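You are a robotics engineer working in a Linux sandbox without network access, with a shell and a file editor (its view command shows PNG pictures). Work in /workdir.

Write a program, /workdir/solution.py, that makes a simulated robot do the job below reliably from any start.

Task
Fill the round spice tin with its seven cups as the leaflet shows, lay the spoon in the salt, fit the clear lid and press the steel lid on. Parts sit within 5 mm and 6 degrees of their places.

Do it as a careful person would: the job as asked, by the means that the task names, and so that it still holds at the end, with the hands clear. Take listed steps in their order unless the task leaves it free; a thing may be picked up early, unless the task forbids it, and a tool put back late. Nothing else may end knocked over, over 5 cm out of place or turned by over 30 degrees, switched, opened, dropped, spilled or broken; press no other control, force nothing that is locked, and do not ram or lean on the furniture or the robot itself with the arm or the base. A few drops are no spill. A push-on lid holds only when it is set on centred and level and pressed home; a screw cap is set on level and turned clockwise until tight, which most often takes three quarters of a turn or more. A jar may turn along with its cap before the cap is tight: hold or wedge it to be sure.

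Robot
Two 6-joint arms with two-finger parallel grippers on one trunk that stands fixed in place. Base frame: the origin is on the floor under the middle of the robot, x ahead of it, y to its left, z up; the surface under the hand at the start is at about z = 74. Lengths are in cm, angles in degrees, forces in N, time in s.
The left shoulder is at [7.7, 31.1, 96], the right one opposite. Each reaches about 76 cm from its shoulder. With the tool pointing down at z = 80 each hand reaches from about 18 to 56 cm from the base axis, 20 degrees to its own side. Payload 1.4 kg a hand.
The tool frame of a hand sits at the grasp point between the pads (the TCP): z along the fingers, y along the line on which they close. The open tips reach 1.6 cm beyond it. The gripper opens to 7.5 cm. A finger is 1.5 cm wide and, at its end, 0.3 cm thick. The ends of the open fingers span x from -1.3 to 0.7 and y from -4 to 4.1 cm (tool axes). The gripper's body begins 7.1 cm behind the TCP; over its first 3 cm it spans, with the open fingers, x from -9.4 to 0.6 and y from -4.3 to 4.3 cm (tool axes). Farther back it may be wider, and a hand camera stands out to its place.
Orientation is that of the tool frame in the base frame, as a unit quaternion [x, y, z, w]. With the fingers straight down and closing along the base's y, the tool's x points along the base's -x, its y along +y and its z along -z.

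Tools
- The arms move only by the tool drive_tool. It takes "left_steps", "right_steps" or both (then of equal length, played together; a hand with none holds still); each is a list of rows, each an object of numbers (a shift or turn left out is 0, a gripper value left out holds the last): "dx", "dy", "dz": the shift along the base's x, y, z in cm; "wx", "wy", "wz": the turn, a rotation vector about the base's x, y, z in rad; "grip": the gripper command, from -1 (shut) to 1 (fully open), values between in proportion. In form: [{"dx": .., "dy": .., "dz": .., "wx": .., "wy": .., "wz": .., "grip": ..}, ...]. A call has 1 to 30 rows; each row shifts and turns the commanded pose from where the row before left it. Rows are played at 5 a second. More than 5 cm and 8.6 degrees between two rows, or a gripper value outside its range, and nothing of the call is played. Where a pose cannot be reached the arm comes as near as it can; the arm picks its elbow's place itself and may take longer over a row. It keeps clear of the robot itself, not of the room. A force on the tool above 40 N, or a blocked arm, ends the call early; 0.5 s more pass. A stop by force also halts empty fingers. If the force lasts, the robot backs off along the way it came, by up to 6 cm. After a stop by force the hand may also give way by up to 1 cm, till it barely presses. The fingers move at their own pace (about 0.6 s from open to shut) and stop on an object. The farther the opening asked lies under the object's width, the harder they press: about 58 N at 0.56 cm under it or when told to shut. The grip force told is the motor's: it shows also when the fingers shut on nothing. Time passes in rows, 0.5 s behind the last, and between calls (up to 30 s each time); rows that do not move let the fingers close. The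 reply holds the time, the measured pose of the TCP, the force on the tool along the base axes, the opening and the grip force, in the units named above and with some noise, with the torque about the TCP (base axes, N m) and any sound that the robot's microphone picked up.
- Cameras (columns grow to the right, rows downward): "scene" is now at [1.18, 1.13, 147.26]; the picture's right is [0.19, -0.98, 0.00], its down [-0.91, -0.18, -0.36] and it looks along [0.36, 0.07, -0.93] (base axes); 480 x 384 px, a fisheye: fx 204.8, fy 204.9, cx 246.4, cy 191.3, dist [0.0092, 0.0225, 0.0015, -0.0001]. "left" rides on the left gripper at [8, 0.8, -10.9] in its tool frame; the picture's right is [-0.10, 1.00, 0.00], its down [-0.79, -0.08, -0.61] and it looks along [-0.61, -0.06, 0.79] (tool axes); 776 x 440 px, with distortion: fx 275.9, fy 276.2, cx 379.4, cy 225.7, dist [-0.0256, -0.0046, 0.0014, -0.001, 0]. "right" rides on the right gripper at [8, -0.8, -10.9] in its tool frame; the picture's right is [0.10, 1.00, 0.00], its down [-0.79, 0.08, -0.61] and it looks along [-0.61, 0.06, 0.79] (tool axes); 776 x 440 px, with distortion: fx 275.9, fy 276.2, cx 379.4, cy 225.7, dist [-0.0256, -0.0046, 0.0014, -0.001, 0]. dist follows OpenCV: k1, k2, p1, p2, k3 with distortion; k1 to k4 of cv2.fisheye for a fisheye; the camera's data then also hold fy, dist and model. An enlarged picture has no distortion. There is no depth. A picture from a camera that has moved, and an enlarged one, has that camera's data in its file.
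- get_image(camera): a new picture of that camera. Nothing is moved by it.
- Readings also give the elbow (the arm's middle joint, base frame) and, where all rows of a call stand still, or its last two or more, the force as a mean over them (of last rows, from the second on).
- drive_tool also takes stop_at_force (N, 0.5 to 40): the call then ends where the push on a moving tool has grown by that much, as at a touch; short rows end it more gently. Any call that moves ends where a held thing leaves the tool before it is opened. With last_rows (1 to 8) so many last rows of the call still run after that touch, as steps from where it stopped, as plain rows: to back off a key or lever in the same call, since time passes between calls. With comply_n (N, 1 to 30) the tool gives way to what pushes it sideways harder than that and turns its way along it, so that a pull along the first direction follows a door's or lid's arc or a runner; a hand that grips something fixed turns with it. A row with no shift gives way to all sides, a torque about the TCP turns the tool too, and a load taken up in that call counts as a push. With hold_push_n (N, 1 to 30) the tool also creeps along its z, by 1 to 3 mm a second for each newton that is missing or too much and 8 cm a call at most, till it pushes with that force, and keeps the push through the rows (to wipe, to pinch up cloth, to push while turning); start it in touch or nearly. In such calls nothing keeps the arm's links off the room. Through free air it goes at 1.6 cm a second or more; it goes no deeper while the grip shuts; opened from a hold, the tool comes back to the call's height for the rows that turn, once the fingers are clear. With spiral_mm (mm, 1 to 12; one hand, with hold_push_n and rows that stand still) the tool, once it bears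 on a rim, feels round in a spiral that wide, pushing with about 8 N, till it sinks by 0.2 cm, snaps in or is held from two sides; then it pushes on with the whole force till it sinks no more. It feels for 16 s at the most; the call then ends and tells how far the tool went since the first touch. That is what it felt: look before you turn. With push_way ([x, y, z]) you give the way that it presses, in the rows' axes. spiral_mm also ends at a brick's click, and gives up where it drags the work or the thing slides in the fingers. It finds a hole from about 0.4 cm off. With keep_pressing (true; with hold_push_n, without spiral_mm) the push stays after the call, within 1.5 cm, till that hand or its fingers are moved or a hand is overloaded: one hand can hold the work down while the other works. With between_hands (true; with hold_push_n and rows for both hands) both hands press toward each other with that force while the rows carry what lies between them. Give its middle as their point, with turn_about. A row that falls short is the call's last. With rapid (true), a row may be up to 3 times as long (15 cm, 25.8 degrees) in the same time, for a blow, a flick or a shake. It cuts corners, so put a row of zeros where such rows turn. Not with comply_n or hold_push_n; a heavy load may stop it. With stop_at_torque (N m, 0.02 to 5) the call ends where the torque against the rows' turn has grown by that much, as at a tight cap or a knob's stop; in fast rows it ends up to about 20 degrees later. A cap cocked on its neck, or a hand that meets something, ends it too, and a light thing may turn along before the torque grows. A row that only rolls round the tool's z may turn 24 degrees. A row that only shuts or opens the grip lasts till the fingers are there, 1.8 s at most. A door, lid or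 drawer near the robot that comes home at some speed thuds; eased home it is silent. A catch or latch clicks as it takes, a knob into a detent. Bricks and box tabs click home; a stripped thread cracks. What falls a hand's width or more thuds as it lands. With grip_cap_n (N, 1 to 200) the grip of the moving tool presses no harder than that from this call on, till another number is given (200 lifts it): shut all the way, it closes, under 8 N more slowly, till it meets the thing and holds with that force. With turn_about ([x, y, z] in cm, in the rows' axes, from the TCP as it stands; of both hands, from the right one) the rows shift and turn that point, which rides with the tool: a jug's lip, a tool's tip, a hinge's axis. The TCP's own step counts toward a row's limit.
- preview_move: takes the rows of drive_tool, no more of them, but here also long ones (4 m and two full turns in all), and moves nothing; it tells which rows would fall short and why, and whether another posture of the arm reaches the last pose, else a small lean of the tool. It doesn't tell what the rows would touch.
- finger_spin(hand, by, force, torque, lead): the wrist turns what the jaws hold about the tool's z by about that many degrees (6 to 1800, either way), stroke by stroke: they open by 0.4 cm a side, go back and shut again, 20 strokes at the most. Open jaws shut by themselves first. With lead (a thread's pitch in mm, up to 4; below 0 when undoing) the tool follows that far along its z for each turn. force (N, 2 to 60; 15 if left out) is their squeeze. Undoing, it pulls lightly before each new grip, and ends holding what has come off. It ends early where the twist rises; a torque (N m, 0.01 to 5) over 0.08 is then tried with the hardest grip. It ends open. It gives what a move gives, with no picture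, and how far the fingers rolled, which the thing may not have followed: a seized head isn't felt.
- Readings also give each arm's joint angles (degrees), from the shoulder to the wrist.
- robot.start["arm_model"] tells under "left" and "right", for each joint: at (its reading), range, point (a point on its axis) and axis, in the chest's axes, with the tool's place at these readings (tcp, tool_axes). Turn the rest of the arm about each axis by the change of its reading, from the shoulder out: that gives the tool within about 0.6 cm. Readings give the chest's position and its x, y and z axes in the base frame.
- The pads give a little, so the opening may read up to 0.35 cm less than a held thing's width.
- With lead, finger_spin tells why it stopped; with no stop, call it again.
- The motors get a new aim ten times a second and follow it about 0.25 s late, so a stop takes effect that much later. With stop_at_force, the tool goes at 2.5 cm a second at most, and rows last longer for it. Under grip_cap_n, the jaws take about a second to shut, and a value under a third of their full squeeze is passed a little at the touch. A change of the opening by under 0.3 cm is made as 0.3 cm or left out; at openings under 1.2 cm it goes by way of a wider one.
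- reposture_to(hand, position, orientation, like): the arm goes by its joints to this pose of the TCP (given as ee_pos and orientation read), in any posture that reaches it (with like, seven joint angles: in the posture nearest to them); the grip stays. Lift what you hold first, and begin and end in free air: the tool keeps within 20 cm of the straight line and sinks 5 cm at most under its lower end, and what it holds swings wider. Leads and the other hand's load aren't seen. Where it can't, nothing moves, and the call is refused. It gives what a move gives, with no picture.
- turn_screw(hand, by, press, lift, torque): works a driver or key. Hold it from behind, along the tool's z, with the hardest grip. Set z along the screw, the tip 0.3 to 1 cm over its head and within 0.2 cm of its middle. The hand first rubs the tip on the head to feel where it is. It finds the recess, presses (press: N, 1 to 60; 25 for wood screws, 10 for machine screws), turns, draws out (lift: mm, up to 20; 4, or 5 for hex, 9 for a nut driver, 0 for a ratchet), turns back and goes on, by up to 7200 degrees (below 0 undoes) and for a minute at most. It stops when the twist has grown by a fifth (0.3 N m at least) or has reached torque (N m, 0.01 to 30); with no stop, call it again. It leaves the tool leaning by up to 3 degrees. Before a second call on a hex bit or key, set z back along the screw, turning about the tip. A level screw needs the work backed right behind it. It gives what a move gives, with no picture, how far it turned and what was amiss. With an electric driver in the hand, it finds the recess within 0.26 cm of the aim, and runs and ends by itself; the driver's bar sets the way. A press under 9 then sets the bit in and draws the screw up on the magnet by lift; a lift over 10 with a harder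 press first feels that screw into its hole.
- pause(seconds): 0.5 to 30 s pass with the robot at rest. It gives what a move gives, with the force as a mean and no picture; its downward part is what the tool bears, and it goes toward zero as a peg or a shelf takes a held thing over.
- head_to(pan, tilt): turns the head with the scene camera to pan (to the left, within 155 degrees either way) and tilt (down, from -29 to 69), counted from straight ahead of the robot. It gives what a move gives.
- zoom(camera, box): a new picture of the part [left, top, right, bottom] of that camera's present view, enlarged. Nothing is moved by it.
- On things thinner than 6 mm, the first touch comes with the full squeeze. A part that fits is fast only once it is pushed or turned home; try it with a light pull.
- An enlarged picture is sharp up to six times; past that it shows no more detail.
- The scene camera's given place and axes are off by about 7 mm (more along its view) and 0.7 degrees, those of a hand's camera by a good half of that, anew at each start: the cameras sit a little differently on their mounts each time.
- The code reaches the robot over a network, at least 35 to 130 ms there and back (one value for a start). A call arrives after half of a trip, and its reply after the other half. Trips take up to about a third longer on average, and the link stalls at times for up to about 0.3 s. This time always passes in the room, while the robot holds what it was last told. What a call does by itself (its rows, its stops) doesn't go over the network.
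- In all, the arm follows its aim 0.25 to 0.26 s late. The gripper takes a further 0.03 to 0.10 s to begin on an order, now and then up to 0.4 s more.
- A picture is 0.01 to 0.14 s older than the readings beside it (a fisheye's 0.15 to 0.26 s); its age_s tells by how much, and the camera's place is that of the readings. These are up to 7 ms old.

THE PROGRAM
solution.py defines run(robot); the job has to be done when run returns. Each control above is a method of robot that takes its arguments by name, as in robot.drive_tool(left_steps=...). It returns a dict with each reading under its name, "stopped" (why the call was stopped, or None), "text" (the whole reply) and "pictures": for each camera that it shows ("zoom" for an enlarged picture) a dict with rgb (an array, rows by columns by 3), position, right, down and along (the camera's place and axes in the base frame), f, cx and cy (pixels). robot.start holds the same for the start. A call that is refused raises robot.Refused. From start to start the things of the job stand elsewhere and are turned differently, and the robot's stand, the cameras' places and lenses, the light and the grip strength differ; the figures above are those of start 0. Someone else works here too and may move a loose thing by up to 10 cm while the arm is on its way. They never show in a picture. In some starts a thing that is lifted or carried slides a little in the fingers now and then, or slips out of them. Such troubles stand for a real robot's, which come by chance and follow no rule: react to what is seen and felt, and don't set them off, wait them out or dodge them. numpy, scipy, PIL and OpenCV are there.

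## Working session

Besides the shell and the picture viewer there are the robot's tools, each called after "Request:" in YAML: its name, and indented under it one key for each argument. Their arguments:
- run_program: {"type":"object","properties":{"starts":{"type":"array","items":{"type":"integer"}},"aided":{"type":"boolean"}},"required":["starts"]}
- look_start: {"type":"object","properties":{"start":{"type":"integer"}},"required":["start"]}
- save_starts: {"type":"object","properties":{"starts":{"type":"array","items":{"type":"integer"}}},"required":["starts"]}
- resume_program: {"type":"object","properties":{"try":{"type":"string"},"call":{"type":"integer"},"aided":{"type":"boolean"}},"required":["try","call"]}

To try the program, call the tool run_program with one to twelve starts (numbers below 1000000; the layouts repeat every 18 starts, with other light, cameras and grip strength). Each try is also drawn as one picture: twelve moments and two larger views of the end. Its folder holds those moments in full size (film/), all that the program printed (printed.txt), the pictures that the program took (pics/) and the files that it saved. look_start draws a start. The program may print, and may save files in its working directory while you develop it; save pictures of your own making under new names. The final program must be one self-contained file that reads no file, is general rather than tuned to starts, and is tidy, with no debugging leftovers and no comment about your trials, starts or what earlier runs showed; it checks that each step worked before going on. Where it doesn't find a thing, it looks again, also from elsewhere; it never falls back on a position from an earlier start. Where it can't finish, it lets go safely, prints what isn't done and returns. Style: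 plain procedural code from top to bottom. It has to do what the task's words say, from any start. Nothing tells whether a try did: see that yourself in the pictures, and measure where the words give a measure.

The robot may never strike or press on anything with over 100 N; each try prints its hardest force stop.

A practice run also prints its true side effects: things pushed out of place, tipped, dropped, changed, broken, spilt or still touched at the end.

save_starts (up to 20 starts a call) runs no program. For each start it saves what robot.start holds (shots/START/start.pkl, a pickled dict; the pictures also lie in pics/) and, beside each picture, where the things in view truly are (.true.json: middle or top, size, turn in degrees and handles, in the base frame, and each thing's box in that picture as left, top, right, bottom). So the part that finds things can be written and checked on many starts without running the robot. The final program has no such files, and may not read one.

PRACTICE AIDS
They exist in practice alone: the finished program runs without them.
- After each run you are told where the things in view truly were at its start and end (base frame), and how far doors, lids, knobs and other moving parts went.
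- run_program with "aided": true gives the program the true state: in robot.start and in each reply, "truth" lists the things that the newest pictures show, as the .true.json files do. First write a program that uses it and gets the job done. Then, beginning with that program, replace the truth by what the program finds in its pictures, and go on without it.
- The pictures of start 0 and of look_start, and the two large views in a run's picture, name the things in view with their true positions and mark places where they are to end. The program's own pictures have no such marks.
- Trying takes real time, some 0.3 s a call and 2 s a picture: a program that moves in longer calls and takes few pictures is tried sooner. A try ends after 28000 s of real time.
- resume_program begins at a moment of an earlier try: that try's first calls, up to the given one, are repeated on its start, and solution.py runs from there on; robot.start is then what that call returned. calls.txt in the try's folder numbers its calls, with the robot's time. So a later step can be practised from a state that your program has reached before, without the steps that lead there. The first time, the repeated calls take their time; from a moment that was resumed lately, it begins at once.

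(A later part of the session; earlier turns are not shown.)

```bash
cd /workdir; cat src/50_handle.py
```

```text
# ---------------------------------------------------------------- taking and setting down

def pose_over(arm, station, height):
    return tool_pose(arm["hold"], station["centre"] + height * UP, station["rot"])


def too_far(arm, station):
    """Whether the stretched arm would fall clearly short of a station."""
    pos, rot = as_read(arm, *pose_over(arm, station, 0))
    dbg("   reach", size(forward(arm, inverse(arm, pos, rot)[0])[0] - pos), inverse(arm, pos, rot)[1])  #DBG
    return size(forward(arm, inverse(arm, pos, rot)[0])[0] - pos) > 0.6


def settle(w, arm, station, height, within, look):
    """Look and set the hand right till it is at this height over a station. Gives up where that does
    no good, as when the hand pushes the thing that it steers by."""
    for looks in range(4):
        if not look(height) or too_far(arm, station):
            return False
        off = off_by(arm, *pose_over(arm, station, height))
        dbg("stage", height, off, "est", held_thing(arm)["centre"])  #DBG
        truth(w)  #DBG
        if off < 1.4 * within:
            break
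        if looks and off > 0.35 + 2 * within or not go(w, arm, *pose_over(arm, station, height), within):
            return False
    return True


def approach(w, arm, station, stages, look):
    """Come down to a station in stages (height, accuracy), settling at each."""
    if too_far(arm, station):
        return False
    for height, within in stages:
        pos, rot = pose_over(arm, station, height)
        above = pos + UP * max(pose_of(arm)[0][2] - pos[2], 0)
        if not (go(w, arm, above, rot, 2 * within) and creep(w, arm, pos, rot, 0.7 + height / 5)
                and settle(w, arm, station, height, within, look)):
            return False
    return True


def locate_nearby(w, arm, thing):
    """Tie the hand's pose anew to a thing that it has come close to, as long as the camera looks down on it."""
    return camera_over(arm, thing) < 2.5 or locate(w, arm, thing, 0.8, 4) or locate(w, arm, thing, 2.0, 8)


def look_into_tin(w, arm, rot):
    """Bring the hand over the tin, where its camera sees the whole rim, and find the tin."""
    if not travel(w, arm, w["tin"]["centre"] - rot[:, 2] * 7.5 / -rot[2, 2], rot):
        return False
    if not locate(w, arm, tin_and_cups(w, arm), 3.5, 8):
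        return False
    arm["offsets"].append(arm["offset"])
    return True


def lies_inside(w, thing):
    return in_tin(w, thing["centre"]) and thing["centre"][2] < w["tin"]["centre"][2] - 0.5


def feel_ground(w, arm, thing):
    """A small thing's picture tells its distance poorly. Touch the ground beside it with the open
    fingers, and set the hand's pose right along the line of sight."""
    pos, rot = pose_of(arm)
    sight = unit(thing["centre"] - pos - rot @ arm["eye"])
    push_down(w, arm, 2, 16)
    pos, rot = pose_of(arm)
    tips = pos + finger_points(arm["gap"]) @ rot.T
    grounds = [TABLE_Z + BOARD_H * (beyond_board(w, tips) < edge) for edge in (-0.4, 0.4)]
    error = min(((tips[:, 2] - ground).min() for ground in grounds), key=abs)
    dbg("FELT", error, (sight * sight[2] + 0.1 * UP) / (sight[2] ** 2 + 0.1), w["reply"][arm["hand"] + "_ft_force"])  #DBG
    if abs(error) < 1.3:
        arm["offset"] = arm["offset"] - error * (sight * sight[2] + 0.1 * UP) / (sight[2] ** 2 + 0.1)
    rise(w, arm, 1.0, 0.5)


def reach_for(w, move, thing):
    """Bring the open fingers to either side of a thing. Tells whether they got there."""
    station, arm, inside = move["start"], w[move["hold"]["hand"]], lies_inside(w, thing)
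    arm["hold"] = move["hold"]
    pos, rot = pose_over(arm, station, 0)
    park(w, w[arm["other"]])
    if not (look_into_tin(w, arm, rot) if inside else travel(w, arm, pos + 7 * UP, rot)):
        return False
    if len(arm["fingers"]) < 4 and arm["gap"] > OPEN - 0.3:
        sight_fingers(w, arm)
    if not (inside or locate(w, arm, thing, 3.5, 9)):
        w["in vain"].append(thing["centre"])
        return False
    set_gap(w, arm, arm["hold"]["width"] + station["spare"])
    if not approach(w, arm, station, ((4.4, 0.1), (1.7, 0.1)) if inside else ((3.5, 0.3), (1.6, 0.12)),
                    lambda height: locate_nearby(w, arm, tin_and_cups(w, arm) if inside else thing)):
        return False
    if station.get("by_touch"):
        feel_ground(w, arm, thing)
        go(w, arm, pos + 0.6 * UP, rot, 0.08)
    arm["offsets"].append(arm["offset"])
    creep(w, arm, pos, rot)
    if pose_of(arm)[0][2] < pos[2] - 0.45:
        go(w, arm, pos, rot, 0.1)
    miss = (pos - pose_of(arm)[0]) @ rot
    arm["hold"] = dict(arm["hold"], centre=arm["hold"]["centre"] + miss * [1, 0, 1])
    return size(miss) < 0.6


def take(w, move, thing, force):
    """Grip a thing and lift it clear. Tells whether the hand holds it."""
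    arm, inside = w[move["hold"]["hand"]], lies_inside(w, thing)
    w["failed"].append((move["hold"], thing["centre"]))
    if not reach_for(w, move, thing):
        return False
    set_gap(w, arm, 0, force)
    arm.update(loaded=True, source=move["start"])
    truth(w)  #DBG
    if not (holding(arm) and rise(w, arm, 1.4) and rise(w, arm, 6 if inside else 3, 1.5)):
        return False
    truth(w)  #DBG
    w["failed"] = []
    if not inside:
        forget_sightings(arm)
    return sight_held(w, arm)


def let_go(w, arm, station):
    """Open the fingers and draw the hand straight up."""
    if arm["loaded"]:
        arm["loaded"] = False
        set_gap(w, arm, arm["hold"]["width"] + station["spare"])
    truth(w)  #DBG
    if arm["pos"][2] < HIGH - 4:
        rise(w, arm, 1.4)
        rise(w, arm, HIGH - 3.5 - arm["pos"][2], 1.5)
    truth(w)  #DBG


def set_in_tin(w, arm, station, stages, lead=ZERO):
    """Lower the held thing to just above its place in the tin, or as near as the fingers find room.
    It comes down from a point that lies lead beside the place. Tells whether it got there."""
    def look(height):
        return locate_nearby(w, arm, tin_and_cups(w, arm)) and (height < stages[-1][0] + 0.1 or sight_held(w, arm))

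    if not (look_into_tin(w, arm, pose_over(arm, station, 0)[1]) and sight_held(w, arm)):
        return False
    short, rated = max(((short, rate(w, [arm["hold"]], dict(station, centre=station["place"] + short * UP)))
                        for short in np.arange(0.15, 1.4, 0.1)),
                       key=lambda option: min(option[1]["room"][0], 0.25) - 0.1 * option[0])
    station = dict(station, centre=station["place"], rot=rated["rots"][0])
    dbg("room now", rated["room"][0], "short", short, bearing(station["rot"][:, 0]))  #DBG
    if rated["room"][0] < -0.3 or not approach(w, arm, dict(station, centre=station["place"] + lead), stages, look):
        return False
    pos, rot = pose_over(arm, station, short)
    if creep(w, arm, pos, rot, 0.5):
        settle(w, arm, station, short, 0.08, look)
    dbg("down", pose_of(arm)[0] - pos, "est", held_thing(arm)["centre"])  #DBG
    truth(w)  #DBG
    return pose_of(arm)[0][2] - pos[2] < 0.45


def set_on_ground(w, arm, station):
    """Stand the held thing at a free spot, feeling for the ground."""
    forget_sightings(arm)
    if travel(w, arm, *pose_over(arm, station, 2.2)) and holding(arm):
        push_down(w, arm, 2, 16)
    dbg("ground", pose_of(arm)[0] - pose_over(arm, station, 0)[0], w["reply"]["text"][:200].replace("\n", "|"))  #DBG
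    truth(w)  #DBG


def find_tin_again(w, arm):
    """Carry the load aside and look for the tin, which may have been moved. Tells how far it went."""
    before, side = w["tin"]["centre"], np.sign(arm["shoulder"][1])
    inside = [cup for cup in w["cups"].values() if in_tin(w, cup["centre"])]
    aside, rot = before + [-8, 30 * side, 10], pose_of(arm)[1]
    rise(w, arm, max(HIGH - 2 - arm["pos"][2], 0.1))
    travel(w, arm, aside, spin(bearing(aside - arm["shoulder"]) - yaw_of(rot)) @ rot)
    survey(w)
    for cup in inside:
        cup["centre"] = cup["centre"] + w["tin"]["centre"] - before
    dbg("TIN AGAIN", w["tin"]["centre"] - before)  #DBG
    return w["tin"]["centre"] - before


def deliver(w, move, stops, put, *how):
    """Set the held thing down where the move ends; if that fails twice, on a free spot. Then let go."""
    arm, end = w[move["hold"]["hand"]], move["end"]
    for _ in range(2 * ("place" in end)):
        if put(w, arm, end, *how) or not holding(arm):
            return let_go(w, arm, end)
        shift = find_tin_again(w, arm)
        end = dict(end, centre=end["centre"] + shift, place=end["place"] + shift)
    if "place" in end:
        dbg("FALLBACK")  #DBG
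        end = max((rate(w, [arm["hold"]], stop) for stop in stops or [move["start"]]),
                  key=lambda stop: stop["room"][0] + apart(stop["centre"], w["tin"]["centre"]) / 50)
        end["rot"] = end["rots"][0]
    set_on_ground(w, arm, end)
    let_go(w, arm, end)
```

```bash
cd /workdir; cat src/30_hand.py src/40_plan.py
```

```text
# ---------------------------------------------------------------- the hand's camera

def hand_view(w, arm, points):
    """An enlarged picture of these points by the hand's camera."""
    pos, rot = pose_of(arm)
    picture = zoom_on(w, arm["hand"], pos + rot @ arm["eye"], arm["axes"] @ rot.T, points)
    arm["rot"] = camera_axes(picture).T @ arm["axes"]
    arm["pos"] = picture["position"] - arm["rot"] @ arm["eye_as_read"]
    pos, rot = pose_of(arm)
    view = new_view(picture, pos + rot @ arm["eye"], arm["axes"] @ rot.T)
    keep(view)  #DBG
    return view


def finger_thickness(back):
    """How thick a finger is, this far back from its end."""
    return np.maximum(END_THICK + THICKENS * back, 0.42 * back - 0.2)


def finger_outline(gap):
    """The edges of both fingertips, in tool axes."""
    corners = np.array([[EDGE_X, gap / 2 + END_THICK + 1.6 * THICKENS, END_Z - 1.6],
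                        [EDGE_X, gap / 2 + END_THICK, END_Z], [EDGE_X, gap / 2, END_Z],
                        [EDGE_X - END_WIDTH, gap / 2, END_Z], [EDGE_X - END_WIDTH - WIDENS, gap / 2, END_Z - 1]])
    one = np.concatenate([line(a, b, count) for a, b, count in zip(corners, corners[1:], (10, 6, 6, 6))])
    return np.r_[one, one * [1, -1, 1]]


def sight_fingers(w, arm):
    """Find where the camera sits on the hand from the outline of the open fingertips."""
    pos, rot = pose_of(arm)
    outline = finger_outline(arm["gap"])
    points = outline[:, 0]
    view = hand_view(w, arm, pos + np.r_[points * [1, 1.35, 1] + [1.5, 0, 1], points - [1.5, 0, 1]] @ rot.T)
    view.update(eye=arm["eye_as_read"], axes=arm["axes"], tones=cv2.GaussianBlur(view["tones"], (0, 0), 1.0))
    across = unit(project(view, points + 0.01 * outline[:, 1]) - project(view, points))[:, ::-1] * [2.5, -2.5]
    arm["fingers"].append((view, points, across))

    def score(shifts):
        total = 0
        for seen, edge, out in arm["fingers"]:
            px = project(seen, edge - shifts[:, None])
            step = np.linalg.norm(sample(seen["tones"], px + out) - sample(seen["tones"], px - out), axis=-1)
            total = total + (step / (step + 0.6)).mean(1)
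        return total

    shift = climb(score, [1.3, 1.3, 1.3])
    arm["eye"] = arm["eye_as_read"] + shift
    view["marks"].append((project(view, points - shift) - view["middle"], np.ones(len(points), bool)))  #DBG
    dbg("fingers", arm["hand"], shift, score(shift[None]) / len(arm["fingers"]))  #DBG


def correct(arm, seen, known):
    """Set the hand's pose right: what seemed to lie at one pose lies at another."""
    fix = known["rot"] @ seen["rot"].T
    dbg("   fix", (known["centre"] - seen["centre"]), np.degrees(turn_vector(fix)), "cover %.2f" % seen.get("cover", 0))  #DBG
    arm["offset"] = known["centre"] + fix @ (pose_of(arm)[0] - seen["centre"]) - arm["pos"]
    arm["tilt"] = fix @ arm["tilt"]


def camera_over(arm, thing):
    """How high the hand's camera is over the plane of a thing's top."""
    pos, rot = pose_of(arm)
    return (pos + rot @ arm["eye"] - thing["centre"]) @ thing["rot"][:, 2]


def locate(w, arm, thing, reach, tilt):
    """Tie the hand's pose to a thing whose place is known. Tells whether the thing was seen; an outline
    that is fitted edge-on doesn't count, since any straight edge bears it out."""
    limits = np.r_[reach, reach, 0.7 * reach + 0.1, tilt * thing["turns"]]
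    seen = fit_thing(hand_view(w, arm, around(thing, limits)), thing, limits)
    if seen["cover"] <= thing["least"] or camera_over(arm, seen) < 0.8:
        dbg("NOT SEEN", seen["cover"], seen["centre"] - thing["centre"], camera_over(arm, seen))  #DBG
        return False
    correct(arm, seen, thing)
    return True


def tin_and_cups(w, arm):
    """The tin's rim and as much of its cups' rims as the hand's camera can see, as one thing."""
    pos, rot = pose_of(arm)
    tin, eye = w["tin"], pos + rot @ arm["eye"]
    rims = [rim_in_sight(w, cup, eye) for cup in w["cups"].values() if in_tin(w, cup["centre"])]
    ring_begun = any(apart(rim[:, 0].mean(0), tin["centre"]) > CUP_R for rim in rims if len(rim) > 15)
    return dict(tin, outline=moved(np.concatenate([outline_of(tin)] + rims), np.eye(3), -tin["centre"]), least=0.44,
                turns=np.array([1, 1, ring_begun]))


def held_thing(arm):
    pos, rot = pose_of(arm)
    return dict(arm["hold"], centre=pos + rot @ arm["hold"]["centre"], rot=rot @ arm["hold"]["rot"])


def holding(arm):
    return arm["loaded"] and abs(arm["gap"] + 0.1 - arm["hold"]["width"]) < 0.4


def behind_fingers(arm, points):
    """Which points, given in tool axes, the fingers hide from the hand's camera or all but touch."""
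    rays = points + np.linspace(0, 0.6, 60)[:, None, None] * (arm["eye"] - points)
    inset, out, back = EDGE_X - rays[..., 0], np.abs(rays[..., 1]) - arm["gap"] / 2, END_Z - rays[..., 2]
    return ((back > 0) & (inset > 0) & (inset < END_WIDTH + WIDENS * back)
            & (out > -0.1) & (out < finger_thickness(back))).any(0)


def sight_held(w, arm):
    """See how the thing lies in the fingers, if need be by a wider search. Tells whether it is there."""
    if not holding(arm):
        return False
    for limits in (arm["hold"]["slides"], 2 * arm["hold"]["slides"]):
        view = hand_view(w, arm, around(held_thing(arm), limits))
        pos, rot = pose_of(arm)
        seen = fit_thing(view, held_thing(arm), limits, lambda points: behind_fingers(arm, (points - pos) @ rot))
        dbg("   held", (seen["centre"] - pos) @ rot - arm["hold"]["centre"], np.degrees(turn_vector(arm["hold"]["rot"].T @ rot.T @ seen["rot"])), "cover %.2f" % seen["cover"], arm["gap"])  #DBG
        if seen["cover"] > seen["least_held"]:
            arm["hold"] = dict(seen, centre=(seen["centre"] - pos) @ rot, rot=rot.T @ seen["rot"])
            break
    return True


# ---------------------------------------------------------------- choosing a grip
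# A hold is a thing as it lies in a hand's tool axes. A station is a place where a thing is taken or
# set down: its "centre", the "turns" that it may have there and the fingers' "spare" opening.
# A station in or on the tin also has the thing's final "place".

def new_hold(kind, hand, width, pitch, point, yaw=0, at=ZERO, odd=0):
    """The hold with this point of the tool at a point of the thing, and the tool so pitched and turned.
    odd: how much room, in cm, it must gain to be worth choosing."""
    rot = tool_turn(yaw, pitch).T
    return dict(new_thing(kind, point - rot @ at, rot), hand=hand, width=width, pivot=at,
                odd=odd + ((pitch - 15) / 80) ** 2)


def new_station(centre, turns, spare):
    return {"centre": centre, "turns": np.reshape(turns, (-1, 3, 3)), "spare": spare}


def grip_point(pitch, inset, depth):
    """The point, in tool axes, that lies depth above the fingers' ends and inset from their straight edge."""
    return np.array([EDGE_X - inset, 0, END_Z]) + depth * UP @ tool_turn(0, pitch)


def tool_pose(hold, centre, rot):
    """The tool's pose that has a held thing at this pose."""
    tool = rot @ hold["rot"].T
    return centre - tool @ hold["centre"], tool


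def any_heading(rot):
    return swing(UP, rot[:, 2]) @ np.array([spin(yaw) for yaw in range(-180, 180, 5)])


def finger_points(gap):
    """Points on the outer faces of both fingers."""
    return np.array([[x, side * (gap / 2 + finger_thickness(back)), END_Z - back]
                     for back in (0, 0.45, 0.9, 1.3, 1.8, 2.3, 2.7, 3.1, 3.6, 4.4, 5.5, 7) for side in (-1, 1)
                     for x in np.linspace(EDGE_X, EDGE_X - max(END_WIDTH + WIDENS * back, 1.5), 3 if back < 2 else 5)])


CAMERA_POINTS = [[x, y, z] for x in (7.3, 10.1) for y in (-2, 0, 2) for z in (-13.2, -11.8, -10.4)]
BODY_POINTS = np.array([[x, y, z] for x in (-9.4, -6, -3, 0.6) for y in (-4.3, 0, 4.3) for z in (-7.1, -10)]
                       + CAMERA_POINTS)


def obstacles(w, at):
    """What the hand must miss near a place: (top's centre, inner radius, outer radius, margin).
    A wall round the place counts as thick, so that no finger can straddle it."""
    within = in_tin(w, at)
    things = [(w["tin"]["centre"], TIN_R - 0.18, TIN_R, 0.1 if within else 0.8)]
    things += [(cup["centre"] + CUP_R * size(level(cup["rot"][:, 2])) * UP, CUP_R - CUP_WALL, CUP_R,
                0 if within and in_tin(w, cup["centre"]) else 0.6) for cup in w["cups"].values()]
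    return [(top, inner, outer + 1.5, margin) if apart(top, at) < outer else (top, -9, outer, margin)
            for top, inner, outer, margin in things if apart(top, at) < outer + 17]


def distance_to(beside, above):
    return np.where((beside > 0) & (above > 0), np.hypot(beside, above), np.maximum(beside, above)).min(1)


def ease(w, arm, pos, rot, hand, things):
    """How much room, in cm, each pose leaves to the things, the trunk and the ends of the arm's reach.
    The camera must also stay where the trunk doesn't block its view."""
    error = usual_offset(arm)
    reach = np.minimum(inverse(arm, pos - error, rot)[1], inverse(arm, pos - error + 5 * UP, rot)[1] + 3)
    result, near = (reach - 8) / 30 - 9 * (reach < 1), reach >= 1
    points = np.float32(pos[near, None] + hand @ rot[near].transpose(0, 2, 1))
    height, ahead = points[..., 2] - TABLE_Z, points[..., 0] - error[0] - TRUNK_X
    rooms = [result[near], height[:, -len(BODY_POINTS):].min(1) - BOARD_H - 1, height.min(1) + 0.4,
             distance_to(beyond_board(w, points), height - BOARD_H) + 0.4,
             (distance_to(ahead, height - TRUNK_H) - 1.8) / 3, (ahead[:, -len(CAMERA_POINTS):].min(1) + 1.5) / 3]
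    for top, inner, outer, margin in things:
        out = np.hypot(points[..., 0] - top[0], points[..., 1] - top[1])
        rooms.append(distance_to(np.maximum(out - outer, inner - out), points[..., 2] - top[2]) - margin)
    result[near] = np.min(rooms, 0)
    return result


def rate(w, holds, station):
    """The station, with the room that each hold leaves in each turn, and with each hold's best turn."""
    things, rooms, best = obstacles(w, station["centre"]), [], []
    for hold in holds:
        arm, hand = w[hold["hand"]], np.r_[finger_points(hold["width"] + station["spare"]), BODY_POINTS]
        pos, rot = tool_pose(hold, station["centre"], station["turns"])
        rooms.append(ease(w, arm, pos, rot, hand, things))
        straight_wrist = rot[:, :, 1] @ np.cross(UP, unit(pos[0] - arm["shoulder"]))
        best.append(np.argmax(np.minimum(rooms[-1], 0.8) + straight_wrist / 50))
    rooms = np.array(rooms)
    return dict(station, rooms=rooms, room=np.minimum(rooms[range(len(holds)), best], 0.6), rots=station["turns"][best])


def free_stops(w, radius, height, spare):
    """Stations where a thing of this radius and height can stand clear of the others."""
    others = [(cup["centre"], CUP_R) for cup in w["cups"].values()] + [(w["tin"]["centre"], TIN_R)]
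    if w["spoon"]:
        others.append((w["spoon"]["centre"], HANDLE_END))
    return [new_station(spot + height * UP, any_heading(np.eye(3)), spare) for spot in w["spots"]
            if all(apart(spot, centre) > radius + r + 1.8 for centre, r in others)]


def best_move(holds, start, end):
    """The hold that leaves most room at both of two rated stations, with those stations and that room."""
    room = np.minimum(start["room"], end["room"])
    k = np.argmax(room + 2 * np.minimum(room, 0) - [hold["odd"] for hold in holds])
    return {"hold": holds[k], "room": room[k],
            "start": dict(start, rot=start["rots"][k]), "end": dict(end, rot=end["rots"][k])}


def plan_move(w, holds, start, end, stops):
    """The move from start to end or, if no one grip suits both, to the best stop on the way.
    Grips like one that has failed at this start count for less. A tight start is no reason for a tight end."""
    failed = [hold for hold, centre in w["failed"] if apart(centre, start["centre"]) < 1]
    start, end = rate(w, holds, start), rate(w, holds, end)
    start["room"] -= [0.4 * sum(hold["hand"] == bad["hand"] and size(hold["rot"] - bad["rot"]) < 0.3 for bad in failed)
                      for hold in holds]
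    start["room"] -= min(start["room"].max(), 0)
    move = best_move(holds, start, end)
    room = move["room"] + 0.1
    if room < min(start["room"].max(), end["room"].max(), 0.3):
        for stop in sorted(stops, key=lambda stop: apart(stop["centre"], end["centre"])):
            stop = rate(w, holds, stop)
            if holds[0]["turns"][2]:
                legs = [np.minimum(stop["rooms"], other["room"][:, None]).max(0) for other in (start, end)]
                suits = sum(np.roll(np.minimum(*legs), k) for k in range(-4, 5))
                stop = rate(w, holds, dict(stop, turns=stop["turns"][[suits.argmax()]]))
            first = best_move(holds, start, stop)
            least = np.sort([first["room"], best_move(holds, stop, end)["room"]]) @ [0.9, 0.1]
            if least > room:
                move, room = first, least + 0.03
    return move
```

```bash
cd /workdir; cat src/10_base.py src/24_motion.py
```

```text
"""Fill the round spice tin as its leaflet shows, lay the spoon in the salt and put both lids on.

The head camera finds the things. Every grip and every setting down is then steered by the hand's
own camera, which measures the round rims against the fingertips. Lengths are in cm.
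"""
import cv2
import numpy as np
from scipy.optimize import linear_sum_assignment
from scipy.spatial.transform import Rotation

UP, ZERO = np.array([0.0, 0.0, 1.0]), np.zeros(3)
HANDS = ("left", "right")
TABLE_Z = 74.0
SURVEY_X, SURVEY_Y = (12, 84), (-88, 56)

# The parts.
CUP_R, CUP_H, CUP_WALL = 2.7, 4.0, 0.14
TIN_R, TIN_H, TIN_WALL, TIN_FLOOR = 8.86, 6.8, 0.11, 0.3
BOARD_HALF, BOARD_H = 14.0, 0.8
BOWL_R, HANDLE_END, HANDLE_HALF, SPOON_H = 1.05, 3.35, 0.4, 0.9
SALT_DEPTH = 1.85

# A lid's top above its lower edge, its knob above that top, and the top above the tin's rim once it is on.
LIDS = {"clear lid": {"top": 0.4, "knob": 1.7, "home": -2.1}, "steel lid": {"top": 1.35, "knob": 1.75, "home": 0.45}}
KNOB_WIDTH, SKIRT_OVERLAP = 2.0, 0.9

# Colours, as tones() gives them in a light in which the table shows as TABLE_RGB. Wood is less blue than WOOD.
SPICE_TONES = {"salt": (4.91, -0.05, -0.02), "fennel": (4.14, -0.52, -0.49), "chilli": (3.69, -1.28, 0.54),
               "turmeric": (4.12, -1.78, -0.67), "cumin": (3.72, -0.62, -0.04),
               "coriander": (4.34, -0.54, -0.15), "mustard": (3.34, -0.09, 0.03)}
TABLE_RGB, WOOD = np.float32([99, 78, 56]), -0.33

# The leaflet: the salt first, in the middle; then the ring, by bearing from straight ahead.
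RING_R = 5.73
RING = {"fennel": 120, "chilli": 60, "turmeric": 0, "cumin": 300, "coriander": 240, "mustard": 180}
CUPS = ("salt",) + tuple(RING)
SPOON_BEARING = -90

# A finger, in tool axes: its straight edge, its end, and how it widens and thickens from there.
EDGE_X, END_Z, END_WIDTH, END_THICK, WIDENS, THICKENS = 0.7, 1.6, 1.07, 0.3, 0.89, 0.17
OPEN, SPREAD = 7.5, 3.95

# Moving and looking. SLACK: how far each joint, in degrees, trails its command by friction.
HIGH = 89.0
TRUNK_X, TRUNK_H = 15.0, 12.0
SLACK = np.array([0.17, 0.35, 0.1, 0.12, 0.17, 0.2])
STILL = {"dx": 0.0}
HEAD_POSES = ((-3, 56), (12, 50), (-18, 62))


# ---------------------------------------------------------------- geometry

def unit(v):
    v = np.asarray(v, float)
    return v / np.maximum(np.linalg.norm(v, axis=-1, keepdims=True), 1e-12)


def dot(a, b):
    return (a * b).sum(-1)


def size(v):
    return float(np.linalg.norm(v))


def turn(vector):
    return Rotation.from_rotvec(vector).as_matrix()


def turn_vector(rot):
    return Rotation.from_matrix(rot).as_rotvec()


def angle(a, b):
    return float(np.degrees(np.arccos(np.clip(unit(a) @ unit(b), -1, 1))))


def swing(a, b):
    """The least turn that takes direction a to direction b."""
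    return turn(unit(np.cross(a, b)) * np.radians(angle(a, b)))


def heading(degrees):
    a = np.radians(degrees)
    return np.stack([np.cos(a), np.sin(a), 0 * a], -1)


def spin(degrees):
    return turn(np.radians(degrees) * UP)


def bearing(v):
    return float(np.degrees(np.arctan2(v[1], v[0])))


def wrap(degrees):
    return (degrees + 180) % 360 - 180


def level(v):
    return np.asarray(v) * [1, 1, 0]


def basis(normal):
    u = unit(np.cross([0.0, 1.0, 0.0], normal))
    return u, np.cross(normal, u)


def circle(centre, normal, radius, count):
    a = np.arange(count)[:, None] * 2 * np.pi / count
    u, v = basis(normal)
    return centre[..., None, :] + radius * (np.cos(a) * u[..., None, :] + np.sin(a) * v[..., None, :])


def tool_turn(yaw, pitch):
    """The tool pointing down with its camera behind, then pitched ahead and turned to this heading."""
    ahead, c, s = heading(yaw), np.cos(np.radians(pitch)), np.sin(np.radians(pitch))
    return np.stack([-c * ahead - s * UP, np.cross(UP, ahead), s * ahead - c * UP], -1)


def climb(score, limits):
    """The best point within +-limits, by a random search that narrows."""
    rng = np.random.default_rng(0)
    x = rng.uniform(-1, 1, (12000, len(limits))) * limits
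    x = x[np.argsort(-score(x))[:24]]
    for spread in np.geomspace(0.15, 0.007, 14):
        y = x[:, None] + rng.normal(size=(len(x), 30, len(limits))) * limits * spread
        y[:, 0] = x
        s = score(y.reshape(-1, len(limits))).reshape(len(x), -1)
        x = y[np.arange(len(x)), s.argmax(1)]
    return x[s.max(1).argmax()]


# ---------------------------------------------------------------- the arms

def read_arm(model, chest):
    """An arm's six moving joints and the lengths of its links."""
    used = [0, 1, 3, 4, 5, 6]
    arm = {key: np.array(model[key], float)[used] for key in ("at", "range", "point", "axis")}
    arm.update(point=arm["point"] + chest, axis=unit(arm["axis"]), home=np.array(model["tcp"]) + chest,
               home_rot=Rotation.from_matrix(np.array(model["tool_axes"]).T).as_matrix())
    tcp, rot, points = forward(arm, [0, 0, 90, 0, 90, 0])
    wrist = np.array([points[4][0], points[4][1], points[5][2]])
    fore = points[3] - points[2]
    arm.update(shoulder=np.array([*points[0][:2], points[1][2]]), stand_off=points[1][0] - points[0][0],
               upper=size(points[2] - points[1]), fore=size(fore), crank=np.arctan2(fore[2], fore[0]),
               link=wrist[0] - points[3][0], wrist=rot.T @ (wrist - tcp), sense=np.sign(arm["axis"][0][2]))
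    return arm


def forward(arm, angles):
    """The tool's position and turn at these joint angles, and a point on each joint's axis."""
    rot, shift, points = np.eye(3), np.zeros(3), []
    for point, axis, at, q in zip(arm["point"], arm["axis"], arm["at"], angles):
        points.append(rot @ point + shift)
        step = turn(rot @ axis * np.radians(q - at))
        rot, shift = step @ rot, step @ (shift - points[-1]) + points[-1]
    return rot @ arm["home"] + shift, rot @ arm["home_rot"], points


def inverse(arm, pos, rot):
    """Joint angles for poses, and the room left to the nearest limit (below 0: out of reach)."""
    wrist = pos + rot @ arm["wrist"] - arm["shoulder"]
    out, z = unit(level(wrist)), rot[..., 2]
    dip = np.arctan2(-z[..., 2], dot(z, out))
    x = dot(wrist, out) - arm["stand_off"] - arm["link"] * np.cos(dip)
    h = wrist[..., 2] + arm["link"] * np.sin(dip)
    a, b, span = arm["upper"], arm["fore"], np.hypot(x, h)
    bend = np.arccos(np.clip((span ** 2 - a * a - b * b) / (2 * a * b), -1, 1))
    lean = np.arctan2(x, h) - np.arctan2(b * np.sin(bend), a + b * np.cos(bend))
    elbow = bend + arm["crank"]
    under = -np.sin(dip)[..., None] * out - np.cos(dip)[..., None] * UP
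    q = np.stack([arm["sense"] * np.arctan2(out[..., 1], out[..., 0]), lean, elbow,
                  dip - lean - elbow + np.pi / 2,
                  np.pi / 2 - arm["sense"] * np.arcsin(np.clip(dot(z, np.cross(UP, out)), -1, 1)),
                  arm["sense"] * np.arctan2(-dot(rot[..., 1], under), dot(rot[..., 0], under))], -1)
    q = np.degrees(q)
    room = np.minimum(q - arm["range"][:, 0], arm["range"][:, 1] - q).min(-1)
    return q, np.minimum(room, 6 * (a + b - span))


# ---------------------------------------------------------------- moving

def listen(w, reply):
    """Keep whether the steel lid was last heard to snap home or to pop off."""
    heard = reply.get("text", "").partition("heard:")[2]
    if "snap" in heard or "pop" in heard:
        w["snapped"] = heard.rfind("snap") > heard.rfind("pop")
    if heard: dbg("HEARD", heard[:60])  #DBG
    return reply


def note(w, reply):
    """Keep what a reply tells of both hands."""
    for hand in HANDS:
        w[hand].update(pos=np.array(reply[hand + "_ee_pos"]), gap=reply[hand + "_finger_gap"],
                       rot=Rotation.from_quat(reply[hand + "_orientation"]).as_matrix())
    w["reply"] = reply  #DBG
    return listen(w, reply)


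def play_rows(w, arm, rows, **options):
    reply = note(w, w["robot"].drive_tool(**{arm["hand"] + "_steps": rows}, **options))
    if reply["stopped"]:
        print("A move was cut short:", reply["stopped"])
        dbg("STOPPED", reply["stopped"], reply[arm["hand"] + "_ft_force"])  #DBG
    return not reply["stopped"]


def pose_of(arm):
    """Where the tool truly is: its reading, set right by what a camera last saw."""
    return arm["pos"] + arm["offset"], arm["tilt"] @ arm["rot"]


def as_read(arm, pos, rot):
    return pos - arm["offset"], arm["tilt"].T @ rot


def usual_offset(arm):
    return np.median(arm["offsets"], 0)


def forget_sightings(arm):
    """Go back to the usual error of the arm's readings, as before a move to another place."""
    arm.update(offset=usual_offset(arm), tilt=np.eye(3))


def drive(w, arm, path, step=2.5):
    """Lead the tool through poses as they would be read. Each joint is sent on by the slack that
    it must take up first. Tells whether the tool got through."""
    rows, pos, rot = [], arm["pos"], arm["rot"]
    joints, slack = inverse(arm, pos, rot)[0], arm["slack"]
    for next_pos, next_rot in path:
        last, joints = joints, inverse(arm, next_pos, next_rot)[0]
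        slack = np.clip(slack + 4 * (joints - last), -SLACK, SLACK)
        plain, sent = forward(arm, joints), forward(arm, joints + slack - arm["slack"])
        next_pos, next_rot = next_pos + sent[0] - plain[0], sent[1] @ plain[1].T @ next_rot
        move = np.r_[next_pos - pos, turn_vector(next_rot @ rot.T)]
        count = int(max(size(move[:3]) / step, size(move[3:]) / 0.12)) + 1
        rows += [dict(zip(("dx", "dy", "dz", "wx", "wy", "wz"), (move / count).tolist()))] * count
        pos, rot = next_pos, next_rot
    rows.append(STILL)
    done = all(play_rows(w, arm, rows[i:i + 30]) for i in range(0, len(rows), 30))
    arm["slack"] = np.clip(slack + joints - inverse(arm, arm["pos"], arm["rot"])[0], -SLACK, SLACK)
    arm["parked"] = False
    return done


def off_by(arm, pos, rot):
    """How far the tool is from a pose; height counts for less, and a degree for 0.08 cm."""
    now_pos, now_rot = pose_of(arm)
    return max(size((pos - now_pos) * [1, 1, 0.4]), 0.08 * np.degrees(size(turn_vector(rot @ now_rot.T))))


def go(w, arm, pos, rot, within):
    """Go to a pose in free air, and make up for what the soft joints leave short."""
    for _ in range(5):
        if off_by(arm, pos, rot) < within:
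            break
        if not drive(w, arm, [as_read(arm, pos, rot)]):
            return False
    dbg("go", _, pos - pose_of(arm)[0], "%.2f" % off_by(arm, pos, rot))  #DBG
    return True


def creep(w, arm, pos, rot, step=0.7):
    """Go straight to a pose in short steps, each set right by the readings. Ends where it is held up."""
    start = pose_of(arm)[0]
    count, way, short = int(size(pos - start) / step) + 1, unit(pos - start), 0.0
    for k in range(1, count + 1):
        aim, was_short = start + (pos - start) * k / count, short
        if not drive(w, arm, [as_read(arm, aim, rot)], step=1.0):
            return False
        short = (aim - pose_of(arm)[0]) @ way
        dbg("  creep", aim - pose_of(arm)[0], np.array(w["reply"][arm["hand"] + "_ft_force"]))  #DBG
        if way[2] < 0 and was_short > 0.2 and short > max(0.45, was_short + 0.5 * size(pos - start) / count):
            dbg("HELD UP", size(pos - pose_of(arm)[0]))  #DBG
            return False
    return True


def rise(w, arm, by, step=0.7):
    pos, rot = pose_of(arm)
    return creep(w, arm, pos + by * UP, rot, step)


def push_down(w, arm, force, rows, way=-UP):
    """Let the tool sink till it pushes with this force."""
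    return play_rows(w, arm, [STILL] * rows, hold_push_n=force, push_way=way.tolist())


def within_reach(arm, pos, rot):
    """The position, drawn toward the shoulder as far as the arm needs to reach it with ease."""
    options = pos - np.arange(0, 12, 0.25)[:, None] * unit(level(pos - arm["shoulder"]))
    return options[np.argmax(inverse(arm, options, rot)[1] > 4)]


def yaw_of(rot):
    return bearing(rot[:, 1]) - 90


def travel(w, arm, pos, rot):
    """Rise clear of everything, swing round the shoulder and come down to a pose."""
    pos, rot = as_read(arm, pos, rot)
    ends, leans = [], []
    for p, r in ((arm["pos"], arm["rot"]), (pos, rot)):
        out = level(p - arm["shoulder"])
        ends.append([bearing(out), size(out), max(p[2], HIGH), wrap(yaw_of(r) - bearing(out))])
        leans.append(spin(-yaw_of(r)) @ r)
    first, change, lean = np.array(ends[0]), np.diff(ends, axis=0)[0], turn_vector(leans[1] @ leans[0].T)
    count = int(max(abs(change[0]) / 3, abs(change[1]) / 2.3, abs(change[0] + change[3]) / 6.5, size(lean) / 0.1)) + 1
    path = []
    for part in np.linspace(0, 1, count + 1):
        way, out, z, yaw = first + part * change
        r = spin(way + yaw) @ turn(part * lean) @ leans[0]
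        path.append((within_reach(arm, level(arm["shoulder"]) + out * heading(way) + z * UP, r), r))
    return drive(w, arm, path + [(within_reach(arm, pos, rot), rot)], step=3.0)


def set_gap(w, arm, gap, force=20):
    play_rows(w, arm, [{"grip": float(np.clip(2 * gap / OPEN - 1, -1, 1))}] + [STILL] * 4, grip_cap_n=force)
    dbg("gap", gap, arm["gap"], w["reply"][arm["hand"] + "_gripper_force"], w["reply"][arm["hand"] + "_ft_force"])  #DBG


def park(w, arm):
    """Take an empty hand out of the head camera's view."""
    if not arm["parked"] and not arm["loaded"]:
        side = np.sign(arm["shoulder"][1])
        forget_sightings(arm)
        travel(w, arm, np.array([14, 52 * side, 97]), tool_turn(70 * side, 0))
        set_gap(w, arm, OPEN)
        arm["parked"] = True
```

```bash
cd /workdir; cat src/60_cups.py src/80_lids.py src/90_run.py
```

```text
# ---------------------------------------------------------------- the cups

CUP_HOLDS = [new_hold("cup", hand, 2 * CUP_R, pitch, grip_point(pitch, inset, 0.9))
             for hand in HANDS for pitch in range(0, 65, 5) for inset in (0.25, 0.6, 0.95)]
SLIDE_HOLDS = [new_hold("cup", hand, SPREAD, pitch, grip_point(pitch, 0.8 - pitch / 57, 0.7))
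               for hand in HANDS for pitch in range(10, 60, 5)]


def place_of(w, name):
    """Where the middle of a cup's rim belongs."""
    middle = w["tin"]["centre"] - (TIN_H - TIN_FLOOR - CUP_H) * UP
    return middle + RING_R * heading(RING[name]) if name in RING else middle


def roomiest_near(w, place):
    """The place, shifted a little away from a cup that stands too near it."""
    options = place + np.array([[x, y, 0] for x in np.linspace(-0.2, 0.2, 21) for y in np.linspace(-0.2, 0.2, 21)])
    gaps = [TIN_R - TIN_WALL - CUP_R - np.linalg.norm(level(options - w["tin"]["centre"]), axis=1)]
    gaps += [np.linalg.norm(level(options - cup["centre"]), axis=1) - 2 * CUP_R for cup in w["cups"].values()]
    return options[np.argmax(np.minimum(np.min(gaps, 0), 0.25) - 0.5 * np.linalg.norm(options - place, axis=1))]


def cup_station(w, centre, rot=np.eye(3)):
    return new_station(centre, any_heading(rot), 0.45 if in_tin(w, centre) else OPEN - 2 * CUP_R)


def move_cup(w, name):
    """Take a cup to its place, or to a spot from which another grip can take it there."""
    cup = w["cups"].pop(name)
    place, stops = roomiest_near(w, place_of(w, name)), free_stops(w, CUP_R, CUP_H, 2)
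    end = dict(cup_station(w, place + 0.3 * UP), place=place)
    if rate(w, CUP_HOLDS, end)["room"].max() < 0.18:
        end["centre"] = place + 1.1 * UP
    move = plan_move(w, CUP_HOLDS, cup_station(w, cup["centre"], cup["rot"]), end, stops)
    show_move(w, name + " cup", move)  #DBG
    w["cups"][name] = cup
    taken = take(w, move, cup, 20)
    del w["cups"][name]
    if taken:
        deliver(w, move, stops, set_in_tin, ((7.4, 0.15), (4.7, 0.1), (1.7, 0.1)))
    else:
        let_go(w, w[move["hold"]["hand"]], move["start"])


def slide_cup(w, name):
    """Slide a cup in the tin the last few millimetres, with the fingertips spread just inside its rim
    and, if the spoon lies in it, to either side of that."""
    cup, turns = w["cups"].pop(name), any_heading(np.eye(3))
    if w["spoon"] and apart(w["spoon"]["centre"], cup["centre"]) < CUP_R:
        turns = turns[np.abs(turns[:, :, 0] @ w["spoon"]["rot"][:, 0]) > 0.92]
    start = rate(w, SLIDE_HOLDS, new_station(cup["centre"], turns, 0))
    move = best_move(SLIDE_HOLDS, dict(start, spare=-1.0), dict(start, centre=place_of(w, name)))
    show_move(w, name + " cup", move)  #DBG
    arm, w["cups"][name] = w[move["hold"]["hand"]], cup
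    w["slides"][name] += 1
    reached = reach_for(w, move, cup)
    del w["cups"][name]
    if reached:
        set_gap(w, arm, SPREAD)
        truth(w)  #DBG
        settle(w, arm, move["end"], 0, 0.06, lambda height: locate_nearby(w, arm, tin_and_cups(w, arm)))
        set_gap(w, arm, SPREAD - 1.0)
    let_go(w, arm, start)


def stands_within(w, name, distance):
    cup = w["cups"][name]
    return tilt_of(cup) < 6 and apart(cup["centre"], place_of(w, name)) < distance


def first_astray(w):
    """The first cup that isn't in its place; one that is barely so is worth two slides."""
    dbg("SURVEY", w["tin"]["centre"], "%.2f" % w["tin"]["cover"], *["%s %s %.2f" % (n[:3], (c["centre"] - place_of(w, n))[:2], c.get("cover", 0)) for n, c in w["cups"].items() if in_tin(w, c["centre"])])  #DBG
    return next((name for name in CUPS if not stands_within(w, name, 0.27 if w["slides"][name] < 2 else 0.45)), None)


def fill_tin(w):
    """Put the cups in, in the leaflet's order, looking over all of them after each move."""
    moves = dict.fromkeys(CUPS, 0)
    survey(w, lambda w, plan: find_cups(w, plan) and find_spoon(w, plan))
    while len(w["cups"]) == len(CUPS):
        name = first_astray(w)
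        if not name:
            return True
        moves[name] += 1
        if moves[name] > 8:
            break
        if stands_within(w, name, 2.0):
            slide_cup(w, name)
        else:
            move_cup(w, name)
        survey(w, find_cups)
    return False


# ---------------------------------------------------------------- the lids

def lid_place(w, kind):
    """The station where a lid rests in or on the tin."""
    place = w["tin"]["centre"] + LIDS[kind]["home"] * UP
    return dict(new_station(place, any_heading(np.eye(3)), 2), place=place)


def fit_at_any_depth(view, thing, reach, tilt, least):
    """The thing as the head camera shows it, sought at several depths along the line of sight."""
    heights = thing["centre"][2] + np.linspace(-reach, reach, int(4 * reach) + 1)
    best = best_fit(view, [slid_to(view, thing, z) for z in heights], (reach, reach, 0.3, tilt, tilt, 0), 0)
    if not best:
        return None
    heights = best["centre"][2] + np.array([-0.5, 0, 0.5])
    return best_fit(view, [slid_to(view, best, z) for z in heights], (0.5, 0.5, 0.3, 2, 2, 0), least)


def locate_lid(w, arm, high):
    """Tie the hand's pose to the head camera's picture of the held lid, which hides the tin from the
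    hand's camera; from high up, also see that the tin is still there. Tells whether all was seen."""
    lid, (reach, tilt) = held_thing(arm), (2, 9) if high else (0.5, 3)
    view = scene_view(w, np.r_[around(lid, (reach + 0.5,) * 3 + (0, 0, 0)), around(w["tin"], (1, 1, 1, 0, 0, 0))])
    seen = fit_at_any_depth(view, lid, reach, tilt, 0.55)
    tin = fit_thing(view, w["tin"], (1, 1, 0, 0, 0, 0))
    dbg("lid seen", seen and seen["cover"], "tin", tin["cover"], tin["centre"] - w["tin"]["centre"])  #DBG
    if not (holding(arm) and seen) or high and (tin["cover"] < 0.25 or apart(tin["centre"], w["tin"]["centre"]) > 0.3):
        return False
    correct(arm, dict(lid, rot=swing(UP, lid["rot"][:, 2])), dict(seen, rot=swing(UP, seen["rot"][:, 2])))
    return True


def press_home(w, arm):
    """Press on the held lid, step by step harder till it snaps or the tin slides, and ease off again.
    The push leans toward the shoulder, since the soft arm bends outward under it."""
    start = arm["pos"]
    way = -unit(UP + 0.2 * unit(level(start - arm["shoulder"])))
    for force in (8, 12, 17, 23, 30):
        push_down(w, arm, force, 14, way)
        dbg("PRESS", force, w["reply"][arm["hand"] + "_ft_force"], held_thing(arm)["centre"] - w["tin"]["centre"])  #DBG
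        if w["snapped"] and force > 8 or apart(arm["pos"], start) > 0.8:
            break
    push_down(w, arm, 2, 28, way)
    dbg("PRESS", 2, w["reply"][arm["hand"] + "_ft_force"], held_thing(arm)["centre"] - w["tin"]["centre"])  #DBG
    truth(w)  #DBG


def set_on_rim(w, arm, station):
    """Bring the held steel lid centred and level over the tin, lower it and press it home. If its skirt
    catches on the rim, that tells its height, and so how far it is off. Tells whether it went on."""
    rated = rate(w, [arm["hold"]], station)
    station = dict(station, rot=rated["rots"][0])
    if rated["room"][0] < -0.3 or not (travel(w, arm, *pose_over(arm, station, 6.5)) and sight_held(w, arm)):
        return False
    if not approach(w, arm, station, ((6.5, 0.4), (3.3, 0.08)), lambda height: locate_lid(w, arm, height > 5)):
        return False
    for _ in range(4):
        go(w, arm, *pose_over(arm, station, 1.5), 0.08)
        truth(w)  #DBG
        creep(w, arm, *pose_over(arm, station, -0.1), 0.45)
        if not locate_lid(w, arm, False):
            break
        lid = held_thing(arm)
        highest = lid["centre"][2] - station["place"][2] + TIN_R * size(level(lid["rot"][:, 2]))
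        dbg("lid down", lid["centre"] - station["place"], np.degrees(lid["rot"][:2, 2]), highest, w["reply"][arm["hand"] + "_ft_force"])  #DBG
        truth(w)  #DBG
        if w["snapped"] or highest < SKIRT_OVERLAP - 0.3:
            press_home(w, arm)
            return True
        sight = lid["centre"] - w["lens"]["scene"]["position"]
        arm["offset"] = arm["offset"] + (SKIRT_OVERLAP - highest) * sight / sight[2]
    return False


def lid_on_tin(w, kind):
    """The lid as the head camera shows it on the tin, or None."""
    for hand in HANDS:
        park(w, w[hand])
    lid = new_thing(kind, lid_place(w, kind)["place"])
    view = scene_view(w, around(lid, (4, 4, 3, 0, 0, 0)))
    lid = (best_fit(view, [lid], (0.6, 0.6, 0.3, 2, 2, 0), 0.6)
           or fit_at_any_depth(view, dict(lid, centre=lid["centre"] + UP), 2.5, 12, 0.5))
    dbg("ON TIN", *([lid["cover"], lid["centre"] - lid_place(w, kind)["place"], tilt_of(lid), has_knob(view, lid, kind)] if lid else []))  #DBG
    return lid if lid and has_knob(view, lid, kind) else None


def lid_holds(kind):
    return [new_hold(kind, hand, KNOB_WIDTH, pitch, grip_point(pitch, 0.7, 1.1), at=LIDS[kind]["knob"] * UP,
                     odd=pitch / 200) for hand in HANDS for pitch in range(0, 45, 5)]


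def move_lid(w, kind, lid, put, *how):
    """Take a lid by its knob and put it on the tin."""
    start = new_station(lid["centre"], any_heading(lid["rot"]), 3)
    move = plan_move(w, lid_holds(kind), start, lid_place(w, kind), [])
    show_move(w, {"clear lid": "clear inner lid", "steel lid": "spice tin lid"}[kind], move)  #DBG
    if take(w, move, lid, 45):
        deliver(w, move, [], put, *how)
    else:
        let_go(w, w[move["hold"]["hand"]], start)


def fit_clear_lid(w):
    """Put the clear lid in, till it is seen to lie level on the cups."""
    lid = None
    for _ in range(5):
        if not lid and not survey(w, find_lid, "clear lid"):
            break
        move_lid(w, "clear lid", lid or w["clear lid"], set_in_tin, ((6.5, 0.2), (3.3, 0.1)))
        lid = lid_on_tin(w, "clear lid")
        if lid and size(lid["centre"] - lid_place(w, "clear lid")["place"]) < 0.85 and tilt_of(lid) < 2:
            return True
    return False


def fit_steel_lid(w):
    """Put the steel lid on, till it is heard to snap home and seen to lie level."""
    lid, w["snapped"] = None, False
    for _ in range(5):
        if not lid and not survey(w, find_lid, "steel lid"):
            break
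        move_lid(w, "steel lid", lid or w["steel lid"], set_on_rim)
        lid = lid_on_tin(w, "steel lid")
        if w["snapped"]:
            return bool(lid) and tilt_of(lid) < 2.5
    return False


# ---------------------------------------------------------------- the job

def truth(w):  #DBG
    T = {t["name"]: t for t in w["reply"].get("truth", [])}  #DBG
    w.setdefault("T", {}).update(T)  #DBG
    if w.get("now") in T and "round spice tin" in w["T"]:  #DBG
        t, tin = T[w["now"]], w["T"]["round spice tin"]  #DBG
        dbg("   truth", np.array(t["centre"]) - tin["centre"] + w["tin"]["centre"] + ({"little spice spoon": 0.45, "clear inner lid": -0.65, "spice tin lid": -0.25}.get(w["now"], 2) - 3.4) * UP - (1.15 * heading(t["yaw"]) if "spoon" in w["now"] else 0), t["tilt"], t["yaw"], "tin", tin["centre"])  #DBG
def show_move(w, name, move):  #DBG
    w["now"], h = name, move["hold"]  #DBG
    dbg("====", name, h["hand"], "pitch %.0f yaw %.0f w %.1f" % (np.degrees(np.arcsin(-h["rot"][0, 2])), yaw_of(h["rot"].T), h["width"]), h["centre"], "room %.2f" % move["room"], move["start"]["centre"], "%.0f" % bearing(move["start"]["rot"][:, 0]), "->", move["end"]["centre"], "%.0f" % bearing(move["end"]["rot"][:, 0]), "TIN" if in_tin(w, move["end"]["centre"]) else "STOP")  #DBG
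def new_world(robot):
    """All that the program knows: both arms, the cameras and the things as last seen."""
    w = {"robot": robot, "lens": dict(robot.start["pictures"]), "head": None, "cups": {}, "spoon": None,
         "failed": [], "in vain": [], "slides": dict.fromkeys(CUPS, 0), "snapped": False}
    WW["w"] = w  #DBG
    for hand in HANDS:
        w[hand] = read_arm(robot.start["arm_model"][hand], np.array(robot.start["chest position"]))
    note(w, robot.start)
    for hand, other in zip(HANDS, HANDS[::-1]):
        arm, picture = w[hand], w["lens"][hand]
        eye = (picture["position"] - arm["pos"]) @ arm["rot"]
        arm.update(hand=hand, other=other, parked=False, loaded=False,
                   offset=ZERO, tilt=np.eye(3), offsets=[ZERO], slack=np.zeros(6),
                   fingers=[], eye=eye, eye_as_read=eye, axes=camera_axes(picture) @ arm["rot"])
    return w


def clear_hands(w):
    """Set down what a hand still holds where it took it from, and take both hands out of the way."""
    for hand in HANDS:
        arm = w[hand]
        if arm["loaded"]:
            set_on_ground(w, arm, arm["source"])
            let_go(w, arm, arm["source"])
        park(w, arm)


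def run(robot):
    """Do the steps in their order, each only once the one before is seen to have worked."""
    w = new_world(robot)
    steps = {"the cups in the tin": fill_tin, "the spoon in the salt": lay_spoon,
             "the clear lid fitted": fit_clear_lid, "the steel lid pressed on": fit_steel_lid}
    undone = list(steps)
    try:
        for name, step in steps.items():
            if not step(w):
                break
            undone.remove(name)
    except robot.Refused as refusal:
        print("The robot refused a call:", refusal)
    clear_hands(w)
    print("Not done: " + ", ".join(undone) if undone else "Done.")
```

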